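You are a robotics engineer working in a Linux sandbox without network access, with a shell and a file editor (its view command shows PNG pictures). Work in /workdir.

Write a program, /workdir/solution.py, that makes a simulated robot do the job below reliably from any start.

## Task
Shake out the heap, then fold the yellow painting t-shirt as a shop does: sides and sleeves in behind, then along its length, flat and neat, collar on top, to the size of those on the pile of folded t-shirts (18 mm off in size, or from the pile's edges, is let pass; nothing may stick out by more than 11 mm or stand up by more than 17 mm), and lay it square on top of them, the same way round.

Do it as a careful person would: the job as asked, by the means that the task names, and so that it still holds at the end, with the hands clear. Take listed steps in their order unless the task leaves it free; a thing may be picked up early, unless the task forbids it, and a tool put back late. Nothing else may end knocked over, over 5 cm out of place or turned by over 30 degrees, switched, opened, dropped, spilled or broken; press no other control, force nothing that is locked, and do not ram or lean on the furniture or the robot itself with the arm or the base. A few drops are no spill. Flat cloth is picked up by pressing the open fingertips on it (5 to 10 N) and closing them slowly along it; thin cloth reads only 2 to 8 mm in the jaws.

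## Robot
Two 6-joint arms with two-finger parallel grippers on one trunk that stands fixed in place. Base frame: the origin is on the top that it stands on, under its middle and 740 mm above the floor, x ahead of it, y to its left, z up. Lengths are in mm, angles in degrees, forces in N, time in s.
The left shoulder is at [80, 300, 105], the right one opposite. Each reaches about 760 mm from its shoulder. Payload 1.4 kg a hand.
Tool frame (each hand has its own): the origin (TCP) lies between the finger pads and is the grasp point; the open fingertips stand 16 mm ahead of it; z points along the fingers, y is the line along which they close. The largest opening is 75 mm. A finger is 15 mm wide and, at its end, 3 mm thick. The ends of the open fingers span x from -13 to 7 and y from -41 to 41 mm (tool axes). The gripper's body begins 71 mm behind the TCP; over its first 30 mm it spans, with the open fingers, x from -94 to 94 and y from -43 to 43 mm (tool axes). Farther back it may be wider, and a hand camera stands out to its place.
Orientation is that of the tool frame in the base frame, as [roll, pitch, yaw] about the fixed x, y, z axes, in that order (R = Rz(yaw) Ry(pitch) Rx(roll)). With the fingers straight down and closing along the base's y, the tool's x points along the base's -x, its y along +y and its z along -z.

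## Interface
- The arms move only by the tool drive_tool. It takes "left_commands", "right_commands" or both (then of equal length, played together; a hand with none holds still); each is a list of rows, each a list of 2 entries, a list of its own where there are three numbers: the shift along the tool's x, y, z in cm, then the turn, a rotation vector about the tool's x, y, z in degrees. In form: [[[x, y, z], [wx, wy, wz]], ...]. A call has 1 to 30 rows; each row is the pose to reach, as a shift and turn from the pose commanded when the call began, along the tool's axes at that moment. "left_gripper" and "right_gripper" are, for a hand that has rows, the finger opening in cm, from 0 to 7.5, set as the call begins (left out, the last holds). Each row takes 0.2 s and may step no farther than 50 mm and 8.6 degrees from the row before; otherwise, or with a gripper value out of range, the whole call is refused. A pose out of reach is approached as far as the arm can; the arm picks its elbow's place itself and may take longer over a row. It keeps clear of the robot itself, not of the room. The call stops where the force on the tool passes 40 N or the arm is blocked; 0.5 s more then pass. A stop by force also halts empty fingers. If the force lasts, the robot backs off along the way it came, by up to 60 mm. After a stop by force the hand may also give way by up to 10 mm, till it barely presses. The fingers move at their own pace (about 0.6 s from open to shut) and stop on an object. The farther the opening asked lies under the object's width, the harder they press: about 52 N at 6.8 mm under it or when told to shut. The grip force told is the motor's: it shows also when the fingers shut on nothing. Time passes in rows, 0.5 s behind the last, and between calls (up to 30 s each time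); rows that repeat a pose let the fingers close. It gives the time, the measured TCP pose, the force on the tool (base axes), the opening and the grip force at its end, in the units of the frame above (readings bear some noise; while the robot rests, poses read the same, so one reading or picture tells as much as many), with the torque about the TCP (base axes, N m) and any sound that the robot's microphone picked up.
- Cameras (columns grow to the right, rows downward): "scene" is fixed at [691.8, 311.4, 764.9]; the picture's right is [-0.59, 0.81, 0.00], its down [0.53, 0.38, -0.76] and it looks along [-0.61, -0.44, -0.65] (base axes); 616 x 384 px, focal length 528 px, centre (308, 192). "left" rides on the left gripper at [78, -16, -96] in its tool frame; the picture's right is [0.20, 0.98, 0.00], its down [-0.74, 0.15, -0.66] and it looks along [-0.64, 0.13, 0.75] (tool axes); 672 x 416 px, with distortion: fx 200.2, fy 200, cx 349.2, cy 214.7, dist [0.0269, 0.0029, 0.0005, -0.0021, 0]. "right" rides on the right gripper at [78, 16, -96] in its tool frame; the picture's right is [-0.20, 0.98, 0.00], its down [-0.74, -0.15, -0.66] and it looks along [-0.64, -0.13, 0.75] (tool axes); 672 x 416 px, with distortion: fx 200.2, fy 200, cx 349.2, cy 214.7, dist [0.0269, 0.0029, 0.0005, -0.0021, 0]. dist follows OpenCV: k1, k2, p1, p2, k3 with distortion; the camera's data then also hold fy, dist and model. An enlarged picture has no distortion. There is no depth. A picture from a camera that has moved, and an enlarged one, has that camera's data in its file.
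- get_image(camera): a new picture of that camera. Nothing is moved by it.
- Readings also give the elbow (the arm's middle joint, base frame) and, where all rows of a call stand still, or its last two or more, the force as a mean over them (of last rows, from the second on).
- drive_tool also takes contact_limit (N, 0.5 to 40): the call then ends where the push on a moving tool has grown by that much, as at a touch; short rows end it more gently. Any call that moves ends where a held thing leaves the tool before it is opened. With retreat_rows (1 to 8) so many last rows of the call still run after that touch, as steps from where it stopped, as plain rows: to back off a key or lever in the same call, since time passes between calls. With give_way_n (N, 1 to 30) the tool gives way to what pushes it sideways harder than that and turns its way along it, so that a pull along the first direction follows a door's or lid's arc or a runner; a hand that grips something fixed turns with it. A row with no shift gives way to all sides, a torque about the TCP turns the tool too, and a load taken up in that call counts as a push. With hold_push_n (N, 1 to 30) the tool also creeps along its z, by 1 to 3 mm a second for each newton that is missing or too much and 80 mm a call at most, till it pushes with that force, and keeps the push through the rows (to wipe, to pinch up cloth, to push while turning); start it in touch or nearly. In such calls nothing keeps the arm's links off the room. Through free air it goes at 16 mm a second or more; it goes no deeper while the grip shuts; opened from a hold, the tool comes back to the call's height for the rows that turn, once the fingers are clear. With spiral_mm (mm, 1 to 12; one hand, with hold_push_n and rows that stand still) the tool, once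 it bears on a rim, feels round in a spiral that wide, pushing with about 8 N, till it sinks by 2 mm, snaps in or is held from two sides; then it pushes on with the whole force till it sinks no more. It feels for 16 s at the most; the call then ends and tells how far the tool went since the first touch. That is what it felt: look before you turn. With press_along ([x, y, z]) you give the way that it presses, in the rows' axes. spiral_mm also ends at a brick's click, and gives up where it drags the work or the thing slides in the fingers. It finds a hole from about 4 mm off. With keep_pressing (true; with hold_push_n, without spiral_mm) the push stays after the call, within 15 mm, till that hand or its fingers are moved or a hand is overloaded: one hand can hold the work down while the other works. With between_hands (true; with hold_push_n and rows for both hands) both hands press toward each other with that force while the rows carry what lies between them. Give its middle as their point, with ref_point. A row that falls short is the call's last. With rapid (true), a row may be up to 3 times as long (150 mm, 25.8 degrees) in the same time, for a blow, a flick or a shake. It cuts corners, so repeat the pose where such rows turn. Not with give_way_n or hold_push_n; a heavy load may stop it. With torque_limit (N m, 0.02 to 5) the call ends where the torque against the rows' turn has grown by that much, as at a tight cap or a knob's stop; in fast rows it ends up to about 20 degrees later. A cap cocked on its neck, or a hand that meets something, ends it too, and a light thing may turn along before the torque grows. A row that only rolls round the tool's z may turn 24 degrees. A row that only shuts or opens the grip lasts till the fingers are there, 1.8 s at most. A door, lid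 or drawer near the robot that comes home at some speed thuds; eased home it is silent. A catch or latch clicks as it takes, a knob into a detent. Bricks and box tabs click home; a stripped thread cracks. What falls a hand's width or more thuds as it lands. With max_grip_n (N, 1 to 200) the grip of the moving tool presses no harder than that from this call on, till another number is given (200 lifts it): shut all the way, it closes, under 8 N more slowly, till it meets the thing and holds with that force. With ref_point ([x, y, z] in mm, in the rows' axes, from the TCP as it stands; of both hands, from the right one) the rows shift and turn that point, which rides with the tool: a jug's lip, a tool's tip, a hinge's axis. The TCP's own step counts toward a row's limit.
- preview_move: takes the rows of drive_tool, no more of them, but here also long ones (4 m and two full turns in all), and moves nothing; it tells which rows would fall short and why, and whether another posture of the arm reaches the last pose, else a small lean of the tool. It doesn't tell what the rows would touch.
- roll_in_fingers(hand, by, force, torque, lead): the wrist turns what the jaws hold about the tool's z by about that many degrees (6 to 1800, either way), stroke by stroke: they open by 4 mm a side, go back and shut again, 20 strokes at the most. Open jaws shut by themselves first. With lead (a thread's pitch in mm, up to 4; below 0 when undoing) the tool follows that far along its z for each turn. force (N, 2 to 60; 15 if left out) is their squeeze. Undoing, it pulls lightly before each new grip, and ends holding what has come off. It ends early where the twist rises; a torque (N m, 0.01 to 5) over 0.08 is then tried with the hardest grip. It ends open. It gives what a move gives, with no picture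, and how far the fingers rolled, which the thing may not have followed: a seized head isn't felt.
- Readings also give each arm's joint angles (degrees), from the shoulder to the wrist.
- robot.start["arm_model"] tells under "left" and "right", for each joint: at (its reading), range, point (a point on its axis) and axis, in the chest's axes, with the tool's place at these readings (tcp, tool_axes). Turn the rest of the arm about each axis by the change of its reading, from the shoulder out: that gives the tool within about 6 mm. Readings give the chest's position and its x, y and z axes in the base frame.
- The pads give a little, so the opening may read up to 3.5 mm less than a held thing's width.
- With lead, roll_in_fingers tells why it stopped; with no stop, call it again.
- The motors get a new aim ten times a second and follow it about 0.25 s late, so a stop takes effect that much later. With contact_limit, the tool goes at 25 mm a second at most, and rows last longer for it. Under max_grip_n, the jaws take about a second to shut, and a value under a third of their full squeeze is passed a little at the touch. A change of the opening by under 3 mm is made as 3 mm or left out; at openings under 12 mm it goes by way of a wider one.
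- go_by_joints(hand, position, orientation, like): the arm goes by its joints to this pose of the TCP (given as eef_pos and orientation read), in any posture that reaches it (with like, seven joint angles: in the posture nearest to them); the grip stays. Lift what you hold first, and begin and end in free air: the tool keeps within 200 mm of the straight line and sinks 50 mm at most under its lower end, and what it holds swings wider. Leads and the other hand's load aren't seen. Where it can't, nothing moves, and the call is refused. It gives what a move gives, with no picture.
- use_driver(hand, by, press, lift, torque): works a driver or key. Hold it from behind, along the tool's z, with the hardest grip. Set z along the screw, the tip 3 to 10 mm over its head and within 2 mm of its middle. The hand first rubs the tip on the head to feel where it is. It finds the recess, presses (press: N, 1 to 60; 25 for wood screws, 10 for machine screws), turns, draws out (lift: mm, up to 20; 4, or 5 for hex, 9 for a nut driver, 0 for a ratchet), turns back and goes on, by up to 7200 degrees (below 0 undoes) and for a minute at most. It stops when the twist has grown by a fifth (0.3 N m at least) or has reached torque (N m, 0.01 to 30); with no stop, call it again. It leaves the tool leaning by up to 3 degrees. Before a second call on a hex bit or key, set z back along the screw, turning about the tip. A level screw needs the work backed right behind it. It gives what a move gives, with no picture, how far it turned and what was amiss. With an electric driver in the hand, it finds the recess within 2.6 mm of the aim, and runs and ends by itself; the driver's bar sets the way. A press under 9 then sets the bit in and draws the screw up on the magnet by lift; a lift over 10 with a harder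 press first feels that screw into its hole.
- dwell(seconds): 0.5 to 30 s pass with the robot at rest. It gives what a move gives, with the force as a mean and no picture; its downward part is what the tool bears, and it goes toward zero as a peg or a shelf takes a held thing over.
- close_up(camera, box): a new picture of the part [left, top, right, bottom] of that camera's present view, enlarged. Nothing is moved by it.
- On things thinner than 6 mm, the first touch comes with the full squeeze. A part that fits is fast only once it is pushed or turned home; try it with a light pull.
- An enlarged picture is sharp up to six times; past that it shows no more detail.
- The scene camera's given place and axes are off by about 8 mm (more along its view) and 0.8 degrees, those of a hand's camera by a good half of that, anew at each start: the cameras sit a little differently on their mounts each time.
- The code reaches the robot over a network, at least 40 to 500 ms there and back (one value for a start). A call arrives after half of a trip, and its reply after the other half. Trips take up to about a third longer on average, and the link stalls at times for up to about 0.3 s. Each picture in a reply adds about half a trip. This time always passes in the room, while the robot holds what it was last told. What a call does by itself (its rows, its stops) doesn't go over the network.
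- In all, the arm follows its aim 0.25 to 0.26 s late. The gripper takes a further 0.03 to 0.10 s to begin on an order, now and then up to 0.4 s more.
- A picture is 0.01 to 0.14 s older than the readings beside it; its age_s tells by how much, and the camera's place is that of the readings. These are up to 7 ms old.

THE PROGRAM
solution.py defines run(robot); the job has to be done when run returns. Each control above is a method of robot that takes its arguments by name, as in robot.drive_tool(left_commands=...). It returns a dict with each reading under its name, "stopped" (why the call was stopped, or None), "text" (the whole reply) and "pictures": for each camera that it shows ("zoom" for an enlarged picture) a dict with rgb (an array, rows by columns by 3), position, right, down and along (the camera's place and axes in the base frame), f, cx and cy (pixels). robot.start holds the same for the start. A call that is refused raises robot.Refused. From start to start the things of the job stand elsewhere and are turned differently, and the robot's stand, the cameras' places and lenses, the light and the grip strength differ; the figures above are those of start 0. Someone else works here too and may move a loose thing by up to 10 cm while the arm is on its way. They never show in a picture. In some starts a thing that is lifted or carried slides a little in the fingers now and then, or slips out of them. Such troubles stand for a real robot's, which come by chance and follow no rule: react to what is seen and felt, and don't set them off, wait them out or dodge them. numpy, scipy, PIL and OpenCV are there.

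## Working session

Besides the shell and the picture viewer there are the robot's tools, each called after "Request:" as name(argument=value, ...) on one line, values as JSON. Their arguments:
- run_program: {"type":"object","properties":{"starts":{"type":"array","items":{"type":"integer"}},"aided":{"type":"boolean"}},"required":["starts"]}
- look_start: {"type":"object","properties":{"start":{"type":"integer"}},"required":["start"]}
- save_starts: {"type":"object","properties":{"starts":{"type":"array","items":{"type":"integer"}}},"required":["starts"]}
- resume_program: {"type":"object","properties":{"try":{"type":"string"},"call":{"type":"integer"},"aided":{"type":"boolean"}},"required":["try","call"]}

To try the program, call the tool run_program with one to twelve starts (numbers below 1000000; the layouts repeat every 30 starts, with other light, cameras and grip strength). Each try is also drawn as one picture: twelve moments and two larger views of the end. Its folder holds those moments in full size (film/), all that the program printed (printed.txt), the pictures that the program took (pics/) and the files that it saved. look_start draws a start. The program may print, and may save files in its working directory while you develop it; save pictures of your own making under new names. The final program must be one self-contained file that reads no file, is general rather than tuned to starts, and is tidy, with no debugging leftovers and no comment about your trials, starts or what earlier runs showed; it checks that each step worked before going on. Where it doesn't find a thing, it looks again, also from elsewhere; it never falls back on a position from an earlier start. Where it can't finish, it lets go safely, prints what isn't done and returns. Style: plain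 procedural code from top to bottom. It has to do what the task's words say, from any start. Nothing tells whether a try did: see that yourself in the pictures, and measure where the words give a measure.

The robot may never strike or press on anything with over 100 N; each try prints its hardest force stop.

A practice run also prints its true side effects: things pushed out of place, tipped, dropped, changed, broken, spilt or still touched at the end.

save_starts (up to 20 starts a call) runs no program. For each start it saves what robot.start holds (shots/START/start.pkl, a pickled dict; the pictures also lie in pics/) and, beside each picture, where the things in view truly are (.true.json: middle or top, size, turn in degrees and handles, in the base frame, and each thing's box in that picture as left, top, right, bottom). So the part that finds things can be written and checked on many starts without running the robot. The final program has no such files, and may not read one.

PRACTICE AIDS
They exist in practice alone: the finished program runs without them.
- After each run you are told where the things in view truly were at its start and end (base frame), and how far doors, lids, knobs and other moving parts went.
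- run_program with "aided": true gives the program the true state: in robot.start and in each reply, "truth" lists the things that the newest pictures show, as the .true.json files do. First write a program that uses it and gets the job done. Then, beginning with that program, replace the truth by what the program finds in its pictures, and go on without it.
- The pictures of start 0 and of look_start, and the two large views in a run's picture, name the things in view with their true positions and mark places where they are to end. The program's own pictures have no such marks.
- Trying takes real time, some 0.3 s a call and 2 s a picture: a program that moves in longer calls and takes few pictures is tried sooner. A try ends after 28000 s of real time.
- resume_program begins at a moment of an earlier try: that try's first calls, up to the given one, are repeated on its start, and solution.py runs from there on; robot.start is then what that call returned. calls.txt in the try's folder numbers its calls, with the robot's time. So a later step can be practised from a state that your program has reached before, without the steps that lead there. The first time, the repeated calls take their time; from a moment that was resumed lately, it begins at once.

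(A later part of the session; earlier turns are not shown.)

```bash
cd /workdir; cat tools/lib1.py tools/lib2.py
```

```text
import numpy as np
import cv2
from scipy.ndimage import gaussian_filter1d, maximum_filter1d
from scipy.spatial.transform import Rotation as Rot

HANDS = ("left", "right")
JOINTS = [0, 1, 3, 4, 5, 6]
TIP = 16
PILE_TOP = 41
TIME_LIMIT = 3000
TIME_LIMIT = 560  #dev
S = {}


def time_used():
    return S["last"]["clock"] / TIME_LIMIT


def unit(v):
    return np.asarray(v, float) / max(np.linalg.norm(v), 1e-9)


def heading(v):
    return np.degrees(np.arctan2(v[1], v[0]))


def way(angle):
    return np.array([np.cos(np.radians(angle)), np.sin(np.radians(angle))])


def turn(axis, angle):
    k = np.array([[0, -axis[2], axis[1]], [axis[2], 0, -axis[0]], [-axis[1], axis[0], 0]])
    return np.eye(3) + np.sin(angle) * k + (1 - np.cos(angle)) * k @ k


def rotvec(R):
    return Rot.from_matrix(R).as_rotvec()


def fk(h, q):
    m = S["arm"][h]
    R, t, axes, points = np.eye(3), np.zeros(3), [], []
    for k in range(6):
        axes.append(R @ m["axis"][k])
        points.append(R @ m["point"][k] + t)
        Q = turn(m["axis"][k], np.radians(q[k] - m["at"][k]))
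        t = t + R @ (m["point"][k] - Q @ m["point"][k])
        R = R @ Q
    return R @ m["tcp"] + t, R @ m["tool"], np.array(axes), np.array(points)


def link_angles(m, p, R):
    """Closed-form angles of the six links for tool poses (any leading shape), and how far the arm is stretched."""
    wrist = p + R @ m["wrist"] - m["point"][0] * [1, 1, 0]
    az = np.arctan2(wrist[..., 1], wrist[..., 0])
    out = np.stack([np.cos(az), np.sin(az), 0 * az], -1)
    side = np.cross([0, 0, 1], out)
    hinge = np.cross(R[..., 2], side)
    hinge = hinge / np.maximum(np.linalg.norm(hinge, axis=-1, keepdims=True), 1e-9)
    link = np.cross(side, hinge)
    fore, upper, short = m["lengths"]
    r = np.sum((wrist - short * link) * out, -1) - m["shoulder"]
    z = (wrist - short * link)[..., 2] - m["point"][1][2]
    d = np.hypot(r, z)
    a2 = np.arctan2(r, z) - np.arccos(np.clip((upper ** 2 + d * d - fore ** 2) / (2 * upper * d), -1, 1))
    a3 = np.arccos(np.clip((d * d - upper ** 2 - fore ** 2) / (2 * upper * fore), -1, 1))
    a4 = np.pi / 2 - np.arctan2(link[..., 2], np.sum(link * out, -1)) - a2 - a3
    a5 = np.arcsin(np.sum(R[..., 2] * side, -1))
    a6 = np.arctan2(np.sum(hinge * R[..., 1], -1), -np.sum(hinge * R[..., 0], -1))
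    return np.degrees(np.stack([az, a2, a3, a4, a5, a6], -1)), d / (upper + fore)


def ik(h, p, R):
    """Joint angles for tool poses, and their least margin to the joints' limits in degrees."""
    m = S["arm"][h]
    angles, stretch = link_angles(m, p, R)
    q = m["at"] + m["sign"] * ((angles - m["angles"] + 180) % 360 - 180)
    margin = np.minimum(q - m["range"][:, 0], m["range"][:, 1] - q).min(-1)
    return q, np.minimum(margin, (0.999 - stretch) * 400)


def base_az(h, p):
    return heading(p[:2] - S["arm"][h]["point"][0][:2])


def base_distance(h, p):
    return np.linalg.norm(p[:2] - S["arm"][h]["point"][0][:2])


def ori(yaw, tilt=0, roll=0):
    """Fingers down, leaning by tilt toward yaw; with no roll the jaws close across that direction."""
    return Rot.from_euler("ZYZ", [yaw, 180 - tilt, roll], degrees=True).as_matrix()


def within_reach(h, p, R, margin=5):
    """The orientation nearest to R, leaned outward from the shoulder, that the arm can take at p."""
    az = np.radians(base_az(h, p))
    leans = Rot.from_rotvec(np.radians(np.arange(0, 131))[:, None] * [np.sin(az), -np.cos(az), 0]).as_matrix() @ R
    margins = ik(h, p, leans)[1]
    return leans[np.argmax(margins >= min(margin, margins.max()))]


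def pose(h):
    r = S["last"]
    return np.array(r[h + "_eef_pos"], float), Rot.from_euler("xyz", r[h + "_orientation"], degrees=True).as_matrix()


def joints(h):
    return np.array(S["last"][h + "_joint angles"], float)[JOINTS]


def drive(paths, grip=None, **options):
    """Plays the lists of poses, hand -> poses; tells whether they ran to their end."""
    tag = options.pop("tag", "")  #dev
    n = max(len(v) for v in paths.values())
    paths = {h: list(v) + [v[-1]] * (n - len(v)) for h, v in paths.items()}
    for first in range(0, n, 30):
        args = {}
        for h, poses in paths.items():
            p0, R0 = S["cmd"][h]
            args[h + "_commands"] = [[(R0.T @ (p - p0) / 10).tolist(), np.degrees(rotvec(R0.T @ R)).tolist()] for p, R in poses[first:first + 30]]
            if grip is not None:
                args[h + "_gripper"] = grip / 10
        S["last"] = S["robot"].drive_tool(**args, **options)
        for h, poses in paths.items():
            S["cmd"][h] = poses[first:first + 30][-1]
        show(tag)  #dev
        cut_short = S["last"]["stopped"] or "out of reach" in S["last"]["text"]
        if cut_short:
            settle(paths)
            return False
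    return True


def settle(hands):
    for h in hands:
        S["cmd"][h] = pose(h)


def follow(curves, step=40, swing=7.5, hold=0, samples=40, **options):
    """Moves the hands together along curves s -> pose, in the fewest rows that keep to step and swing."""
    grid = np.linspace(0, 1, samples + 1)
    dense = {h: [c(s) for s in grid] for h, c in curves.items()}
    cost = np.full(samples, 1e-6)
    for poses in dense.values():
        p, R = np.array([a[0] for a in poses]), Rot.from_matrix([a[1] for a in poses])
        cost = np.maximum.reduce([cost, np.linalg.norm(np.diff(p, axis=0), axis=1) / step, np.degrees((R[:-1].inv() * R[1:]).magnitude()) / swing])
    total = np.r_[0, np.cumsum(cost)]
    n = int(np.ceil(total[-1]))
    at = np.interp(np.minimum(np.arange(1, n + 1 + hold), n) * total[-1] / n, total, np.arange(samples + 1))
    first = np.minimum(at.astype(int), samples - 1)
    return drive({h: [between(d[i], d[i + 1], a - i) for i, a in zip(first, at)] for h, d in dense.items()}, **options)


def between(a, b, s):
    return a[0] + s * (b[0] - a[0]), a[1] @ Rot.from_rotvec(s * rotvec(a[1].T @ b[1])).as_matrix()


def aim(h, p, R):
    """The pose to command so that the fingertips are truly at p, turned as near to R as the arm allows."""
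    p = np.asarray(p, float)
    error = tool_error(h, ik(h, p - TIP * R[:, 2], within_reach(h, p - TIP * R[:, 2], R))[0])
    p = p - TIP * (error @ within_reach(h, p - TIP * R[:, 2], error.T @ R))[:, 2]
    return p, within_reach(h, p, error.T @ R)


def fingertips(h):
    p, R = pose(h)
    return p + TIP * (tool_error(h, joints(h)) @ R)[:, 2]


def hull_spheres(h, q):
    p, R, _, points = fk(h, q)
    hand = np.array([[0, 0, 0, 22], [0, 0, -45, 35], [50, 0, -90, 46], [0, 0, -95, 46], [-50, 0, -90, 46], [-44, 0, -150, 48], [85, 0, -100, 35]], float)
    links = [np.r_[a + s * (b - a), 48] for a, b in ((points[1], points[2]), (points[2], points[3])) for s in (0.25, 0.5, 0.75, 1)]
    return np.vstack([np.c_[p + hand[:, :3] @ R.T, hand[:, 3]], links, np.r_[p + R @ S["arm"][h]["wrist"], 50], np.r_[points[4], 43]])


def clearance(q):
    a, b = (hull_spheres(h, q[h]) for h in HANDS)
    return (np.linalg.norm(a[:, None, :3] - b[:, :3], axis=2) - a[:, None, 3] - b[:, 3]).min()


def move(*stations, **options):
    """Straight pieces through stations, each a dict hand -> (place of the fingertips, orientation)."""
    def curve(h):
        poses = [S["cmd"][h]] + [aim(h, *station[h]) for station in stations]

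        def at(s):
            i = min(int(s * len(stations)), len(stations) - 1)
            p, R = between(poses[i], poses[i + 1], s * len(stations) - i)
            return p, within_reach(h, p, R, 3) if s > 0 else R
        return at
    return follow({h: curve(h) for h in stations[0]}, samples=8 * len(stations), **options)


def step_through(*stations, **options):
    """Like move, but with a row of its own for each station, so that close stations are taken slowly."""
    paths = {h: [S["cmd"][h]] for h in stations[0]}
    for station in stations:
        goals = {h: aim(h, *goal) for h, goal in station.items()}
        n = int(1 + max(max(np.linalg.norm(p - paths[h][-1][0]) / 48, np.linalg.norm(rotvec(R.T @ paths[h][-1][1])) / 0.145)
                        for h, (p, R) in goals.items()))
        for h, goal in goals.items():
            paths[h] += [between(paths[h][-1], goal, (k + 1) / n) for k in range(n)]
    return drive({h: path[1:] for h, path in paths.items()}, **options)


def joint_line(h, q1):
    start, q0 = S["cmd"][h], joints(h)
    p0, R0 = fk(h, q0)[:2]
    dp, w = start[0] - p0, rotvec(R0.T @ start[1])

    def curve(s):
        p, R = fk(h, q0 + s * (np.asarray(q1) - q0))[:2]
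        return p + (1 - s) * dp, R @ Rot.from_rotvec((1 - s) * w).as_matrix()
    return curve


def resync(hands):
    """In free air a hand rests near its command; a wide gap means that the command was lost track of."""
    settle([h for h in hands if np.linalg.norm(S["cmd"][h][0] - pose(h)[0]) > 7 or np.linalg.norm(rotvec(S["cmd"][h][1].T @ pose(h)[1])) > 0.035])


def make_up_for_drift(hands):
    """The soft joints leave a hand some millimetres beside its command; the commands that follow allow for that."""
    for h in hands:
        S["cmd"][h] = (S["cmd"][h][0] + [0.7, 0.7, 0] * (pose(h)[0] - S["cmd"][h][0]), S["cmd"][h][1])


def swing_to(goals, step=70, swing=16, **options):
    resync(goals)
    curves = {h: joint_line(h, ik(h, *aim(h, *g))[0] if len(g) == 2 else g) for h, g in goals.items()}
    return follow(curves, step=step, swing=swing, rapid=True, **options)


def still(hands, n=1, **options):
    return drive({h: [S["cmd"][h]] * n for h in hands}, **options)


def begin(robot):
    S.update(robot=robot, last=robot.start, arm={}, held={}, misses=0, polished=0, disagreement=([], []))
    dev_begin(robot)  #dev
    chest = np.array([0, 0, round(robot.start["chest position"][2])])
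    for h in HANDS:
        m = robot.start["arm_model"][h]
        axis = np.array(m["axis"], float)[JOINTS]
        S["arm"][h] = dict(at=np.array(m["at"], float)[JOINTS], range=np.array(m["range"], float)[JOINTS],
                           axis=axis / np.linalg.norm(axis, axis=1)[:, None], point=np.array(m["point"], float)[JOINTS] + chest,
                           tcp=np.array(m["tcp"], float) + chest, tool=Rot.from_matrix(np.array(m["tool_axes"]).T).as_matrix())
        m = S["arm"][h]
        point, axis = m["point"], m["axis"]
        wrist = point[5] + axis[5] * ((point[4] - point[5]) @ axis[5])
        m["wrist"] = m["tool"].T @ (wrist - m["tcp"])
        m["shoulder"] = np.linalg.norm((point[1] - point[0])[:2])
        m["lengths"] = np.linalg.norm([point[3] - point[2], point[2] - point[1], wrist - point[3]], axis=1)
        m["angles"] = link_angles(m, m["tcp"], m["tool"])[0]
        m["sign"] = np.sign([axis[0][2], 1, 1, 1, axis[4] @ np.cross(m["tool"][:, 2], axis[1]), axis[5] @ m["tool"][:, 2]])
    S["cmd"] = {h: pose(h) for h in HANDS}
    S["offsets"] = {h: np.zeros(6) for h in HANDS}


# ---------------------------------------------------------------- cameras

FINGERS = {"left": [(283, 172), (295, 172), (298, 300), (300, 325), (385, 325), (394, 190), (414, 190), (520, 340), (520, 416), (135, 416), (135, 300)],
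           "right": [(280, 196), (298, 196), (312, 315), (395, 315), (392, 176), (408, 176), (528, 290), (528, 416), (174, 416), (174, 345)]}
OVERVIEW = {"left": np.array([-1., -8, 66, 81, 47, 99]), "right": np.array([0., -5, 67, 83, 51, 95])}
CLOSE = {"left": np.array([6., -7, 82, 82, 60, 98]), "right": np.array([-12., -12, 88, 82, 54, 89])}
LEFTWARD = dict(OVERVIEW, left=np.array([-76., -11, 87, 82, 65, 104]))
SPREAD = np.radians([1.0, 3, 3, 3.5, 0.4, 0.4])
X0, Y0, CELL, SHAPE = 680, 660, 2.0, (370, 570)


def pixel_rays(pic, uv):
    K = np.array([[pic["f"], 0, pic["cx"]], [0, pic.get("fy", pic["f"]), pic["cy"]], [0, 0, 1]])
    xy = cv2.undistortPoints(np.asarray(uv, float).reshape(-1, 1, 2) + 0.5, K, np.asarray(pic.get("dist", np.zeros(5)), float)).reshape(-1, 2)
    d = np.c_[xy, np.ones(len(xy))] @ pic["axes"].T
    return d / np.linalg.norm(d, axis=1)[:, None]


def project(pic, points):
    d = (points - pic["position"]) @ pic["axes"]
    z = np.maximum(d[..., 2], 1e-3)
    x, y = np.clip(d[..., 0] / z, -9, 9), np.clip(d[..., 1] / z, -9, 9)
    k = pic.get("dist", np.zeros(5))
    r2 = x * x + y * y
    g = 1 + k[0] * r2 + k[1] * r2 * r2
    u = pic["cx"] - 0.5 + pic["f"] * (x * g + 2 * k[2] * x * y + k[3] * (r2 + 2 * x * x))
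    v = pic["cy"] - 0.5 + pic.get("fy", pic["f"]) * (y * g + k[2] * (r2 + 2 * y * y) + 2 * k[3] * x * y)
    return u.astype(np.float32), v.astype(np.float32)


def finger_mask(h):
    return cv2.dilate(cv2.fillPoly(np.zeros((416, 672), np.uint8), [np.array(FINGERS[h])], 1), disc(4)) > 0


def edge_planes(pic):
    grey = cv2.cvtColor(pic["rgb"], cv2.COLOR_RGB2GRAY)
    found = cv2.createLineSegmentDetector(cv2.LSD_REFINE_STD, 0.8, 0.8, 1.2).detect((255 * (grey / 255) ** 0.6).astype(np.uint8))[0]
    ends = np.zeros((0, 4)) if found is None else found.reshape(-1, 4)
    rgb = pic["rgb"].astype(float)
    skip = cv2.dilate((pic["blocked"] | is_yellow(rgb) | is_red(rgb)).astype(np.uint8), np.ones((9, 9), np.uint8))
    u, v = np.clip((ends[:, :2] + ends[:, 2:]) / 2, 0, [grey.shape[1] - 1, grey.shape[0] - 1]).astype(int).T
    ends = ends[(np.linalg.norm(ends[:, :2] - ends[:, 2:], axis=1) > 18) & (skip[v, u] == 0)]
    if not len(ends):
        return np.zeros((0, 3)), np.zeros(0)
    normals = np.cross(pixel_rays(pic, ends[:, :2]), pixel_rays(pic, ends[:, 2:]))
    size = np.linalg.norm(normals, axis=1)
    return normals / size[:, None], size


def error_axes(h, q):
    p, R, axes, points = fk(h, q)
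    sag = axes[1] * np.radians(0.003) * (np.linalg.norm((p - points[0])[:2]) - 400)
    return np.c_[axes[0], axes[1], axes[4], R[:, 2], R[:, 0], R[:, 1]], sag


def square_up(views, x, spread, rounds=12):
    for k in range(rounds):
        H, g, score = np.diag(spread ** -2.0), -x / spread ** 2, 0
        for normals, size, basis, fixed in views:
            m = normals @ Rot.from_rotvec(basis @ x + fixed).as_matrix().T
            nearest = np.abs(m).argmin(1)
            r = m[np.arange(len(m)), nearest]
            sigma = (0.002 + 0.0012 / size) * (1 + 3 * 0.6 ** k)
            w = 1 / sigma ** 2 / (1 + (r / sigma / 2) ** 2) ** 2
            J = np.cross(m, np.eye(3)[nearest]) @ basis
            H, g = H + J.T @ (J * w[:, None]), g - J.T @ (w * r)
            score += np.sum(np.minimum(size, 0.5) * np.exp(-(r / 0.012) ** 2))
        x = x + np.linalg.solve(H, g)
    return x, score - 0.03 * np.sum((x / spread) ** 2)


def calibrate(h):
    views = S["edges"][h]
    grid = np.radians(np.arange(-9, 9.1, 1.0))
    tries = np.zeros((len(grid) ** 3, 6))
    tries[:, 1:4] = np.stack(np.meshgrid(grid, grid, grid), -1).reshape(-1, 3)
    score = 0
    for normals, size, basis, fixed in views:
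        R = Rot.from_rotvec(tries @ basis.T + fixed).as_matrix()
        r = np.abs(R @ normals.T).min(1)
        score = score + np.exp(-(r / 0.018) ** 2) @ np.minimum(size, 0.5)
    S["offsets"][h] = max((square_up(views, tries[i], SPREAD) for i in np.argsort(-score)[:8]), key=lambda t: t[1])[0]


def tool_error(h, q):
    basis, sag = error_axes(h, q)
    return Rot.from_rotvec(basis[:, :4] @ S["offsets"][h][:4] + sag).as_matrix()


def prepare(cam, pic):
    pic = dict(pic, cam=cam, position=np.array(pic["position"], float))
    pic["axes"] = Rot.from_matrix(np.array([pic["right"], pic["down"], pic["along"]]).T).as_matrix()
    pic["blocked"] = finger_mask(cam) if cam in HANDS and "dist" in pic else np.zeros(pic["rgb"].shape[:2], bool)
    return pic


def note_edges(h, pic=None):
    pic = prepare(h, pic or S["robot"].get_image(camera=h)["pictures"][h])
    S["edges"][h].append(edge_planes(pic) + error_axes(h, joints(h)))
    return pic


def correct(h, pic, refine=True):
    basis, sag = error_axes(h, joints(h))
    w = basis @ S["offsets"][h] + sag
    if refine:
        w = w + square_up([edge_planes(pic) + (np.eye(3), w)], np.zeros(3), np.radians([0.3] * 3), 6)[0]
    R, tcp = Rot.from_rotvec(w).as_matrix(), pose(h)[0]
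    return dict(pic, axes=R @ pic["axes"], position=tcp + R @ (pic["position"] - tcp))


def photo(h):
    r = S["robot"].get_image(camera=h)
    if r.get("truth"): S["last"]["truth"] = r["truth"]  #dev
    return correct(h, prepare(h, r["pictures"][h]))


def is_yellow(rgb):
    r, g, b = np.moveaxis(rgb + 3.0, -1, 0)
    return (b < 0.52 * g) & (g > 0.6 * r) & (g < 0.98 * r) & (g > 25)


def is_red(rgb):
    r, g, b = np.moveaxis(rgb + 3.0, -1, 0)
    return (g < 0.58 * r) & (b < 0.58 * r) & (b > 0.55 * g) & (r > 60)


def cells(z=0):
    x, y = np.meshgrid(X0 - CELL * np.arange(SHAPE[0]), Y0 - CELL * np.arange(SHAPE[1]), indexing="ij")
    return np.stack([x, y, np.full(SHAPE, float(z))], -1)


def to_cell(p):
    p = np.asarray(p, float)
    return np.stack([(Y0 - p[..., 1]) / CELL, (X0 - p[..., 0]) / CELL], -1)


def from_cell(c):
    c = np.asarray(c, float)
    return np.stack([X0 - CELL * c[..., 1], Y0 - CELL * c[..., 0]], -1)


def plan_view(pic, z=3):
    u, v = project(pic, cells(z))
    free = (~pic["blocked"]).astype(np.uint8)
    free[:4], free[-2:], free[:, :2], free[:, -2:] = 0, 0, 0, 0
    return cv2.remap(pic["rgb"], u, v, cv2.INTER_LINEAR), cv2.remap(free, u, v, cv2.INTER_NEAREST) > 0


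def merge(pics, z=3):
    """Plan picture and the shirt's outline: what every camera that sees a spot takes for the shirt."""
    yes, no, colour, weight = np.zeros(SHAPE, bool), np.zeros(SHAPE, bool), 0, 0
    for pic in pics:
        rgb, free = plan_view(pic, z)
        own = fill(is_yellow(rgb.astype(float)) & free)
        yes, no = yes | own, no | (free & ~own)
        colour, weight = colour + rgb * free[..., None].astype(float), weight + free[..., None]
    mask = cv2.morphologyEx((yes & ~no).astype(np.uint8), cv2.MORPH_CLOSE, disc(4))
    return (colour / np.maximum(weight, 1)).astype(np.uint8), fill(mask)


def disc(r):
    return cv2.getStructuringElement(cv2.MORPH_ELLIPSE, (2 * r + 1, 2 * r + 1))


def fill(mask):
    """The largest blob, with its holes filled."""
    outlines = cv2.findContours(mask.astype(np.uint8), cv2.RETR_EXTERNAL, cv2.CHAIN_APPROX_NONE)[0]
    return cv2.drawContours(np.zeros(mask.shape, np.uint8), sorted(outlines, key=cv2.contourArea)[-1:], -1, 1, -1) > 0


def outline(mask):
    return from_cell(max(cv2.findContours(mask.astype(np.uint8), cv2.RETR_EXTERNAL, cv2.CHAIN_APPROX_NONE)[0], key=len)[:, 0])


def compare_cameras(pics, z):
    """Notes by how much the two hand cameras disagree, along x and along y, about the edges of a spread-out shirt."""
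    views = [plan_view(pic, z) for pic in pics]
    left, right = (fill(is_yellow(rgb.astype(float)) & free) for rgb, free in views)
    if area(left & right) < 85000:
        return
    in_both = cv2.erode(np.uint8(views[0][1] & views[1][1]), disc(10)) > 0
    gap = CELL * (cv2.distanceTransform(np.uint8(~right), cv2.DIST_L2, 5) - cv2.distanceTransform(np.uint8(right), cv2.DIST_L2, 5))
    edge = even(outline(left), 3)
    at = tuple(np.int32(np.round(to_cell(edge))).T[::-1])
    facing = np.array([way(heading(step) - 90) for step in np.roll(edge, -3, 0) - np.roll(edge, 3, 0)])
    for k in (0, 1):
        low, high = (gap[at][in_both[at] & (edge[:, 0] < 545) & (s * facing[:, k] > 0.93)] for s in (-1, 1))
        if min(len(low), len(high)) > 20:
            S["disagreement"][k].append((np.median(low) - np.median(high)) / 2)


def look(poses=OVERVIEW, z=3):
    """Takes both hands up and clear, and gives the plan picture at height z with the shirt's outline."""
    for attempt in range(4):
        arrived = swing_to(poses, grip=75, hold=1, tag="look")
        if arrived and all(np.abs(joints(h) - poses[h]).max() < 4 for h in HANDS):
            break
        if not arrived:
            for h in HANDS:
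                p, R = fk(h, [0, 10, 65, 70, 90, 0])[:2]
                angles = Rot.from_matrix(R).as_euler("xyz", degrees=True)
                S["last"] = S["robot"].go_by_joints(hand=h, position=p.tolist(), orientation=angles.tolist())
                show("home")  #dev
            settle(HANDS)
    pics = [photo(h) for h in HANDS]
    if poses is OVERVIEW:
        compare_cameras(pics, max(z, 7))
    shift = np.array([np.median(values[-5:] or [0]) / 2 for values in S["disagreement"]] + [0])
    pics = [dict(pic, position=pic["position"] + s * shift) for pic, s in zip(pics, (1, -1))]
    log("REG", 2 * shift[:2].round(1), [np.round(v[-3:]).tolist() for v in S["disagreement"]])  #dev
    dev_look(pics, z)  #dev
    return merge(pics, z)


def set_up_cameras():
    S["edges"] = {h: [] for h in HANDS}
    for h in HANDS:
        note_edges(h, S["robot"].start["pictures"][h])
    pic, (p, R) = prepare("left", S["robot"].start["pictures"]["left"]), pose("left")
    S["mount"] = dict(pic, position=R.T @ (pic["position"] - p), axes=R.T @ pic["axes"])
    for q in [{h: np.array([0., 0, 65, 70, 90, roll]) for h in HANDS} for roll in (-80, 0)] + [OVERVIEW]:
        swing_to(q, hold=1, tag="calib")
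        for h in HANDS:
            note_edges(h)
    for h in HANDS:
        calibrate(h)
        log("offsets", h, np.degrees(S["offsets"][h]).round(1))  #dev
```

```bash
cd /workdir; cat tools/lib3.py tools/lib4.py
```

```text
# ---------------------------------------------------------------- handling the cloth

def camera_clear(h, p, yaw):
    """The turn nearest to yaw at which the hand's camera stays off the arm's own shoulder."""
    az, r = base_az(h, p), base_distance(h, p)
    least = np.degrees(np.arccos(np.clip((r * r + 78 ** 2 - 106 ** 2) / (2 * 78 * r), -1, 1)))
    return az + np.copysign(np.clip(abs(yaw - az), least, 104), yaw - az)


def hand_yaw(h, p, jaw, later=0):
    """Of the two turns of the hand that close the jaws along jaw, the one that leaves the wrist most room."""
    az = base_az(h, p) - later / 2
    return az + (jaw - 90 - az + 90) % 180 - 90


def upright(h, p, yaw):
    return ori(camera_clear(h, p, yaw))


def jaws_along(h, p, jaw):
    return upright(h, p, hand_yaw(h, p, jaw))


def leaning(yaw, lean):
    """The hand turned by yaw, its fingers pointing down and, by as many degrees as lean is long, along lean."""
    return Rot.from_rotvec([lean[1], -lean[0], 0], degrees=True).as_matrix() @ ori(yaw)


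def apart(places, yaws):
    """Both hands upright at their places, or leaning apart as far as the arms need to keep clear of each other."""
    line = unit((places["left"] - places["right"])[:2])
    for lean in np.arange(0, 33, 4)[:, None] * line:
        station = {h: (places[h], leaning(camera_clear(h, places[h][:2] + 1.9 * s * lean, yaws[h]), -s * lean)) for h, s in zip(HANDS, (1, -1))}
        if clearance({h: ik(h, *aim(h, *station[h]))[0] for h in HANDS}) > 68:
            break
    return station


def easy_lean(h, p, yaw, lean):
    """As much of the lean as the arm can give at p without strain."""
    for share in (1, 0.8, 0.6, 0.4, 0.2):
        R = leaning(yaw, share * lean)
        q, margin = ik(h, p - TIP * R[:, 2], within_reach(h, p - TIP * R[:, 2], R))
        if margin > 4 and q[1] > -55 and abs(q[0]) < 95 and q[2] < 160:
            return R
    return ori(yaw)


def holds(h):
    return 0.9 < S["last"][h + "_opening"] < 30


def beside_pile(p):
    """How far a place lies outside the pile's outline."""
    return np.max(np.abs(in_frame(p, S["pile"])) - S["pile"][2])


def support(p):
    """The height of what lies under that place: the pile or the table."""
    return PILE_TOP * (beside_pile(p) < 15)


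def press_on(targets, z, width):
    """Comes down from above and presses the open fingertips on the cloth; targets are hand -> (place, orientation)."""
    def at(height):
        return {h: (np.r_[p, support(p) + z + height], R) for h, (p, R) in targets.items()}
    if not swing_to(at(75), grip=width, hold=1, tag="over"):
        return False
    make_up_for_drift(targets)
    step_through(at(32), at(12), at(5), at(-1), tag="press")
    return True


def pinch(targets, z=0, width=36):
    """Pinches the cloth and tells which hands hold it."""
    if not press_on(targets, z, width):
        return []
    still(targets, 1, grip=0, max_grip_n=45, tag="shut")
    return [h for h in targets if holds(h)]


def true_turn(h):
    return tool_error(h, joints(h)) @ S["cmd"][h][1]


def lift_off(hands):
    move({h: (fingertips(h) + [0, 0, 70], true_turn(h)) for h in hands}, step=45, tag="off")


def let_go(hands, width=36):
    still(hands, 1, grip=width, tag="open")
    lift_off(hands)


def stand_aside(h):
    q = np.array([-25., 0, 65, 70, 90, 0])
    if np.abs(joints(h) - q).max() > 5:
        swing_to({h: q}, grip=75, tag="aside")


def other(h):
    return HANDS[h == "left"]


def slide(h, p, shift):
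    """Presses one hand on the cloth and slides it along."""
    R = jaws_along(h, p + shift, 0)
    if press_on({h: (p, R)}, 3, 24):
        z = support(p) + 2
        move({h: (np.r_[p + shift, z], R)}, step=20, hold=1, tag="slide")
        step_through({h: (np.r_[p + shift, z + 15], R)}, {h: (np.r_[p + shift, z + 78], R)}, tag="off")


def shake(hands, stroke):
    def curve(h, p0, R0):
        def at(s):
            p = p0 + np.array(stroke) * np.sin(2 * np.pi * s) ** 2
            return p, within_reach(h, p, R0, 3)
        return at
    follow({h: curve(h, *S["cmd"][h]) for h in hands}, step=np.linalg.norm(stroke) / 1.95, swing=22, rapid=True, tag="shake")


def lag():
    """How far the taut cloth keeps the hands from going apart as told."""
    return sum(s * (S["cmd"][h][0] - pose(h)[0])[1] for h, s in zip(HANDS, (1, -1)))


def swivel_of(grips):
    return (90 - heading(grips["left"][0] - grips["right"][0]) + 180) % 360 - 180


def spread_out(grips, hem_chance, by="corners"):
    """Lifts the shirt by two places, draws it taut, shakes it and drags it out on the table; tells how it was laid.

    Held by the hem it is laid "in", toward the robot, else "out", away from it. Held by its top it is laid
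    gently, so that the hem doesn't roll under."""
    swivel, turns, near = swivel_of(grips), hand_turns(grips), nearer_hand(grips)
    if abs(swivel) > 60:
        swing_to({near: (np.r_[grips[near][0], 75], turns[near])}, grip=36, tag="first")
    got = pinch({h: (grips[h][0], turns[h]) for h in HANDS})
    half, y, lay = np.linalg.norm(grips["left"][0] - grips["right"][0]) / 2 - 10, -25, "out"
    first_yaws = {h: heading([turns[h][1, 1], -turns[h][0, 1]]) for h in HANDS}
    yaws = {h: np.clip(first_yaws[h] + swivel, *limits) for h, limits in zip(HANDS, ((-90, 45), (-45, 90)))}

    def nearest(z):
        return max(115, 301 - 1.2 * half, 60 + np.sqrt(max((140 + z / 6) ** 2 - (300 - abs(y) - half) ** 2, 0)))

    def pair(x, z):
        return apart({h: np.array([max(x, nearest(z)), y + s * half, z]) for h, s in zip(HANDS, (1, -1))}, yaws)

    def swivelling(share):
        middle = (1 - share) * (grips["left"][0] + grips["right"][0]) / 2 + share * np.array([340, y])
        return apart({h: np.r_[middle + s * half * way(90 - (1 - share) * swivel), 60 + 140 * share] for h, s in zip(HANDS, (1, -1))},
                     {h: first_yaws[h] + share * (yaws[h] - first_yaws[h]) for h in HANDS})

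    def both():
        return all(holds(h) for h in HANDS)
    if got:
        move({h: (np.r_[grips[h][0], 60 + support(grips[h][0])], true_turn(h)) for h in HANDS}, step=45, tag="lift")
    if not both() and S["misses"] < 2:
        S["misses"] += 1
        if got:
            move({h: (np.r_[grips[h][0], 14 + support(grips[h][0])], true_turn(h)) for h in HANDS}, step=45, tag="back")
        let_go(HANDS)
        return "missed"
    S["misses"] = min(S["misses"], 1) * 0.7
    if both():
        move(swivelling(0.3), swivelling(0.65), pair(340, 200), pair(380, 380), step=48, swing=8.2, tag="up")
    while both() and lag() < 12 and half < 250:
        half = min(half + (20 if hem_chance > 0.3 and half < 180 else 28), 265)
        move(pair(380, 380), hold=1, tag="stretch")
    if both():
        half -= max(lag() - 8, 0) / 2
        lay = "in" if half < 200 and hem_chance > (0.15 if 145 < half < 182 else 0.5) else "out"
        if lay == "in":
            y = np.clip(S["pile_edge"] - 270, -70, -15)
        else:
            y = max(min(0, min(S["pile_edge"] - 45, 105 if by == "side" else 999) - half), half - 360)
        log("half", round(half), lay, round(y))  #dev
        move(pair(380, 505 if lay == "in" or half < 140 else 440), step=48, swing=8.2, tag="high")
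        shake(HANDS, (-110, 0, -20))
    if lay == "in":
        x = nearest(8)
        path = [(570, 490), (570, 330), (440, 150), (x + 130, 85), (x + 35, 50)]
        ending = [(x + 52, 10), (x + 52, 8), (x + 25, 8), (x, 8)]
    else:
        drop = np.interp(half, [120, 160], [500, 375])
        x = max(nearest(drop), 220)
        gently = [(x, max(drop, 430))] + [(x + s * (500 - x), t * drop) for s, t in ((0, 1), (0.45, 0.72), (0.8, 0.36))]
        path = (gently if by == "top" else [(220, 420), (220, 330), (350, 150)]) + [(485, 22)]
        ending = [(502, 8)]
    if both():
        move(*[pair(*station) for station in path], step=48, swing=8.2, tag="lay")
    if both():
        half -= max(lag() - 6, 0) / 2
        step_through(*[pair(*station) for station in ending], tag="down")
    got = [h for h in HANDS if holds(h)]
    if len(got) == 1:
        hang_out(got[0])
        return "one"
    S["held"] = {h: fingertips(h)[:2] for h in got}
    let_go(HANDS)
    return lay if got else "dropped"


def hang_out(h):
    """Lifts the shirt by one place, shakes it and drags it out across the table."""
    side = 1 if h == "left" else -1
    stand_aside(other(h))

    def at(y, z, yaw):
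        return {h: (np.array([320, y, z]), ori(-side * yaw))}
    move(at(-60, 300, 50), at(-60 - 130 * side, 510, 50), step=48, swing=8.2, tag="up")
    shake([h], (0, 110 * side, -20))
    end = min(-60 + 220 * side, S["pile_edge"] - 70)
    move(at(-60 - 150 * side, 400, 50), at(-60 + 10 * side, 150, 40), at(end, 10, 20), step=48, swing=8.2, tag="lay")
    S["held"] = {h: np.array([320, end])}
    let_go([h])


def grip_at(mask, p, inset, across=True):
    """Where and how to pinch the shirt at the part of its outline nearest to p: (place, direction of the jaws)."""
    points, edge = mask_points(mask), outline(mask)
    p = edge[np.argmin(np.linalg.norm(edge - p, axis=1))]
    near = points[np.linalg.norm(points - p, axis=1) < 50]
    d = unit(near.mean(0) - p)
    narrow = len(near) * CELL ** 2 < 1500
    return p + (inset + 5 * narrow) * d, heading(d) + 90 * (narrow or not across)


def can_pinch(h, p, R):
    """The joint angles for a pinch at p, or None where the hand can't pinch there."""
    tcp, R = aim(h, np.r_[p, 0], R)
    q, margin = ik(h, tcp, R)
    return q if margin >= 3 and R[2, 2] < -0.81 and 100 < p[0] < 535 and base_distance(h, p) > 128 and abs(beside_pile(p)) > 28 else None


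def nearer_hand(grips):
    return min(HANDS, key=lambda h: base_distance(h, grips[h][0]))


def hand_turns(grips):
    """How to turn the hands so that both reach their grips and keep clear of each other; None where they can't.

    They lean apart where they need the room. Where the grips lie one behind the other, the nearer hand goes first."""
    swivel, near = swivel_of(grips), nearer_hand(grips)
    far, line = other(near), unit(grips["left"][0] - grips["right"][0])

    def tilted(h, jaw, lean):
        yaw = hand_yaw(h, grips[h][0], jaw, swivel)
        tilt = lean @ way(yaw)
        return ori(camera_clear(h, grips[h][0] - 1.7 * tilt * way(yaw), yaw), tilt)
    choices = [{h: tilted(h, grips[h][1], -s * lean * line) for h, s in zip(HANDS, (1, -1))} for lean in (0, 7, 15)]
    if abs(swivel) > 40:
        away = unit(way(base_az(near, grips[near][0])) + unit(grips[far][0] - grips[near][0]))
        choices.append({near: tilted(near, heading(away) + 90, 30 * away), far: choices[0][far]})
    shares = [(0.6, 0), (1, 0), (1, 0.5), (1, 0.75), (1, 0.9), (1, 1)] if abs(swivel) > 60 else [(s, s) for s in (0.5, 0.75, 0.9, 1)]
    for turns in choices:
        q = {h: can_pinch(h, grips[h][0], turns[h]) for h in HANDS}
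        if abs(swivel) < 115 and all(v is not None for v in q.values()) and all(
                clearance({h: OVERVIEW[h] + s * (q[h] - OVERVIEW[h]) for h, s in zip((near, far), pair)}) > 62 for pair in shares[::-1]):
            return turns
    return None


def two_grips(mask, left, right, shift=0):
    """Grips near two places of the outline that the hands can take together once the shirt has been shifted."""
    for inset in (20 + 7 * S["misses"], 37):
        for across in ((True, True), (True, False), (False, True), (False, False)):
            grips = {}
            for h, corner, a in zip(HANDS, (left, right), across):
                p, jaw = grip_at(mask, corner, inset, a)
                grips[h] = (p + shift, jaw if base_distance(h, p + shift) < 510 else base_az(h, p + shift) + 90)
            if hand_turns(grips):
                return grips
    return None


def seen_from_edge(mask, left, right):
    """The frame of the line between two corners, its second axis pointing into the shirt, and the outline in that frame."""
    middle, across = (left + right) / 2, unit(left - right)
    inward = way(heading(across) + 90)
    inward *= np.sign((mask_points(mask).mean(0) - middle) @ inward)
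    return (middle, across, inward), in_frame(even(outline(mask), 2), (middle, np.array([across, inward])))


def like_hem(mask, a, b):
    """Tells whether the outline between two corners is straight, square at its ends and as wide as the hem."""
    u, v = seen_from_edge(mask, a, b)[1]
    edge = np.array([v[np.abs(u - at) < 4].min(initial=999) for at in np.linspace(-140, 140, 9)])
    sides = np.array([[side_at(u, v, s, at, 4) for s in (1, -1)] for at in (30, 50, 70)])
    return max(np.ptp(edge), abs(edge.mean()), np.ptp(sides, axis=0).max()) < 16.5 and np.all(np.abs(sides.sum(1) - 335) < 31)


def hem_grips(mask, left, right):
    """Shallow grips across a straight edge between two corners, so that no flap is left to roll under."""
    (middle, across, inward), (u, v) = seen_from_edge(mask, left, right)
    sides = [(s * u > 110) & (s * u < 215) & (v > 15) & (v < 45) for s in (1, -1)]
    if not all(side.any() for side in sides):
        return None
    at = np.linspace(np.median(u[sides[0]]) - 20, np.median(u[sides[1]]) + 20, 9)
    edge = np.array([v[np.abs(u - a) < 4].min(initial=999) for a in at])
    if np.ptp(edge) > 28 or abs(edge.mean()) > 30 or not 255 < np.ptp(at) < 335:
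        return None
    bite = 9 + 7 * S["misses"]
    grips = {h: (middle + at[k] * across + (edge[k] + bite) * inward, heading(inward)) for h, k in zip(HANDS, (0, -1))}
    return grips if hand_turns(grips) and all(base_distance(h, p) < 540 for h, (p, jaw) in grips.items()) else None


# ---------------------------------------------------------------- reading the shirt's outline

def even(edge, step=4.0):
    """The outline in even steps, anticlockwise as seen from above."""
    if np.sum(edge[:, 0] * np.roll(edge[:, 1], -1) - edge[:, 1] * np.roll(edge[:, 0], -1)) < 0:
        edge = edge[::-1]
    edge = gaussian_filter1d(edge, 1.5, axis=0, mode="wrap")
    loop = np.vstack([edge, edge[:1]])
    s = np.r_[0, np.cumsum(np.linalg.norm(np.diff(loop, axis=0), axis=1))]
    at = np.arange(0, s[-1] - step / 2, step)
    return np.c_[np.interp(at, s, loop[:, 0]), np.interp(at, s, loop[:, 1])]


def corner_indices(edge, span=9, least=32):
    before, after = edge - np.roll(edge, span, 0), np.roll(edge, -span, 0) - edge
    bend = (heading(after.T) - heading(before.T) + 180) % 360 - 180
    return np.flatnonzero((bend > least) & (bend >= maximum_filter1d(bend, 13, mode="wrap")))


def mask_points(mask):
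    return from_cell(np.argwhere(mask)[:, ::-1])


def area(mask):
    return mask.sum() * CELL ** 2


def in_frame(points, frame):
    """Places as (across, along) from a frame's origin; a frame begins with its origin and its two axes."""
    return np.moveaxis((points[..., :2] - frame[0]) @ frame[1].T, -1, 0)


def axes_along(angle):
    return np.array([way(angle + 90), way(angle)])


def paint_area(rgb, mask):
    """How much of the blue and green paint on the shirt's front is in view, in square millimetres."""
    inner = cv2.erode(mask.astype(np.uint8), disc(8)) > 0
    r, g, b = np.moveaxis(rgb + 3.0, -1, 0)
    return np.sum(inner & (g / r > np.median((g / r)[mask]) + 0.16)) * CELL ** 2


def shirt_frame(mask, a, b):
    """The middle of the hem, the axes across and along the body, and the body's half width."""
    edge, origin = even(outline(mask)), (a + b) / 2
    axes = np.array([way(heading(a - b)), way(heading(b - a) + 90)])
    for _ in range(3):
        u, v = axes @ (edge - origin).T
        sides = [(s * u > 60) & (v > 45) & (v < 230) for s in (1, -1)]
        if min(side.sum() for side in sides) < 15:
            return None
        lines = np.array([np.polyfit(v[side], u[side], 1) for side in sides])
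        slope, offset = lines.mean(0)
        origin = origin + offset * axes[0] + np.median(v[(np.abs(u - offset) < 80) & (v < 120)]) * axes[1]
        axes = axes_along(heading(axes[1] + slope * axes[0]))
    return origin, axes, np.polyval(lines[0] - lines[1], 140) / 2


def fit_box(mask):
    """The middle of a roughly square-cornered outline, its axes across and along, and its half sizes."""
    edge = even(outline(mask), 2)
    centre, _, angle = cv2.minAreaRect(edge.astype(np.float32))
    centre, angle = np.array(centre), (angle + 45) % 90 - 45
    for _ in range(3):
        axes = axes_along(angle)
        u, v = in_frame(edge, (centre, axes))
        between_ends = np.abs(v) < 0.35 * np.ptp(v)
        (slope, left), (other_slope, right) = (np.polyfit(v[k], u[k], 1) for k in (between_ends & (s * u > 0.25 * np.ptp(u)) for s in (1, -1)))
        near, far = np.percentile(v[np.abs(u) < 0.35 * np.ptp(u)], [10, 85])
        centre = centre + np.array([left + right, near + far]) / 2 @ axes
        angle += np.degrees(slope + other_slope) / 2
    return centre, axes_along(angle), np.array([left - right, far - near]) / 2 + CELL / 2


def side_at(u, v, side, at, reach=6):
    """How far out the outline lies on one side (1 left, -1 right) about that place along the shirt."""
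    return (side * u[np.abs(v - at) < reach]).max(initial=0)
```

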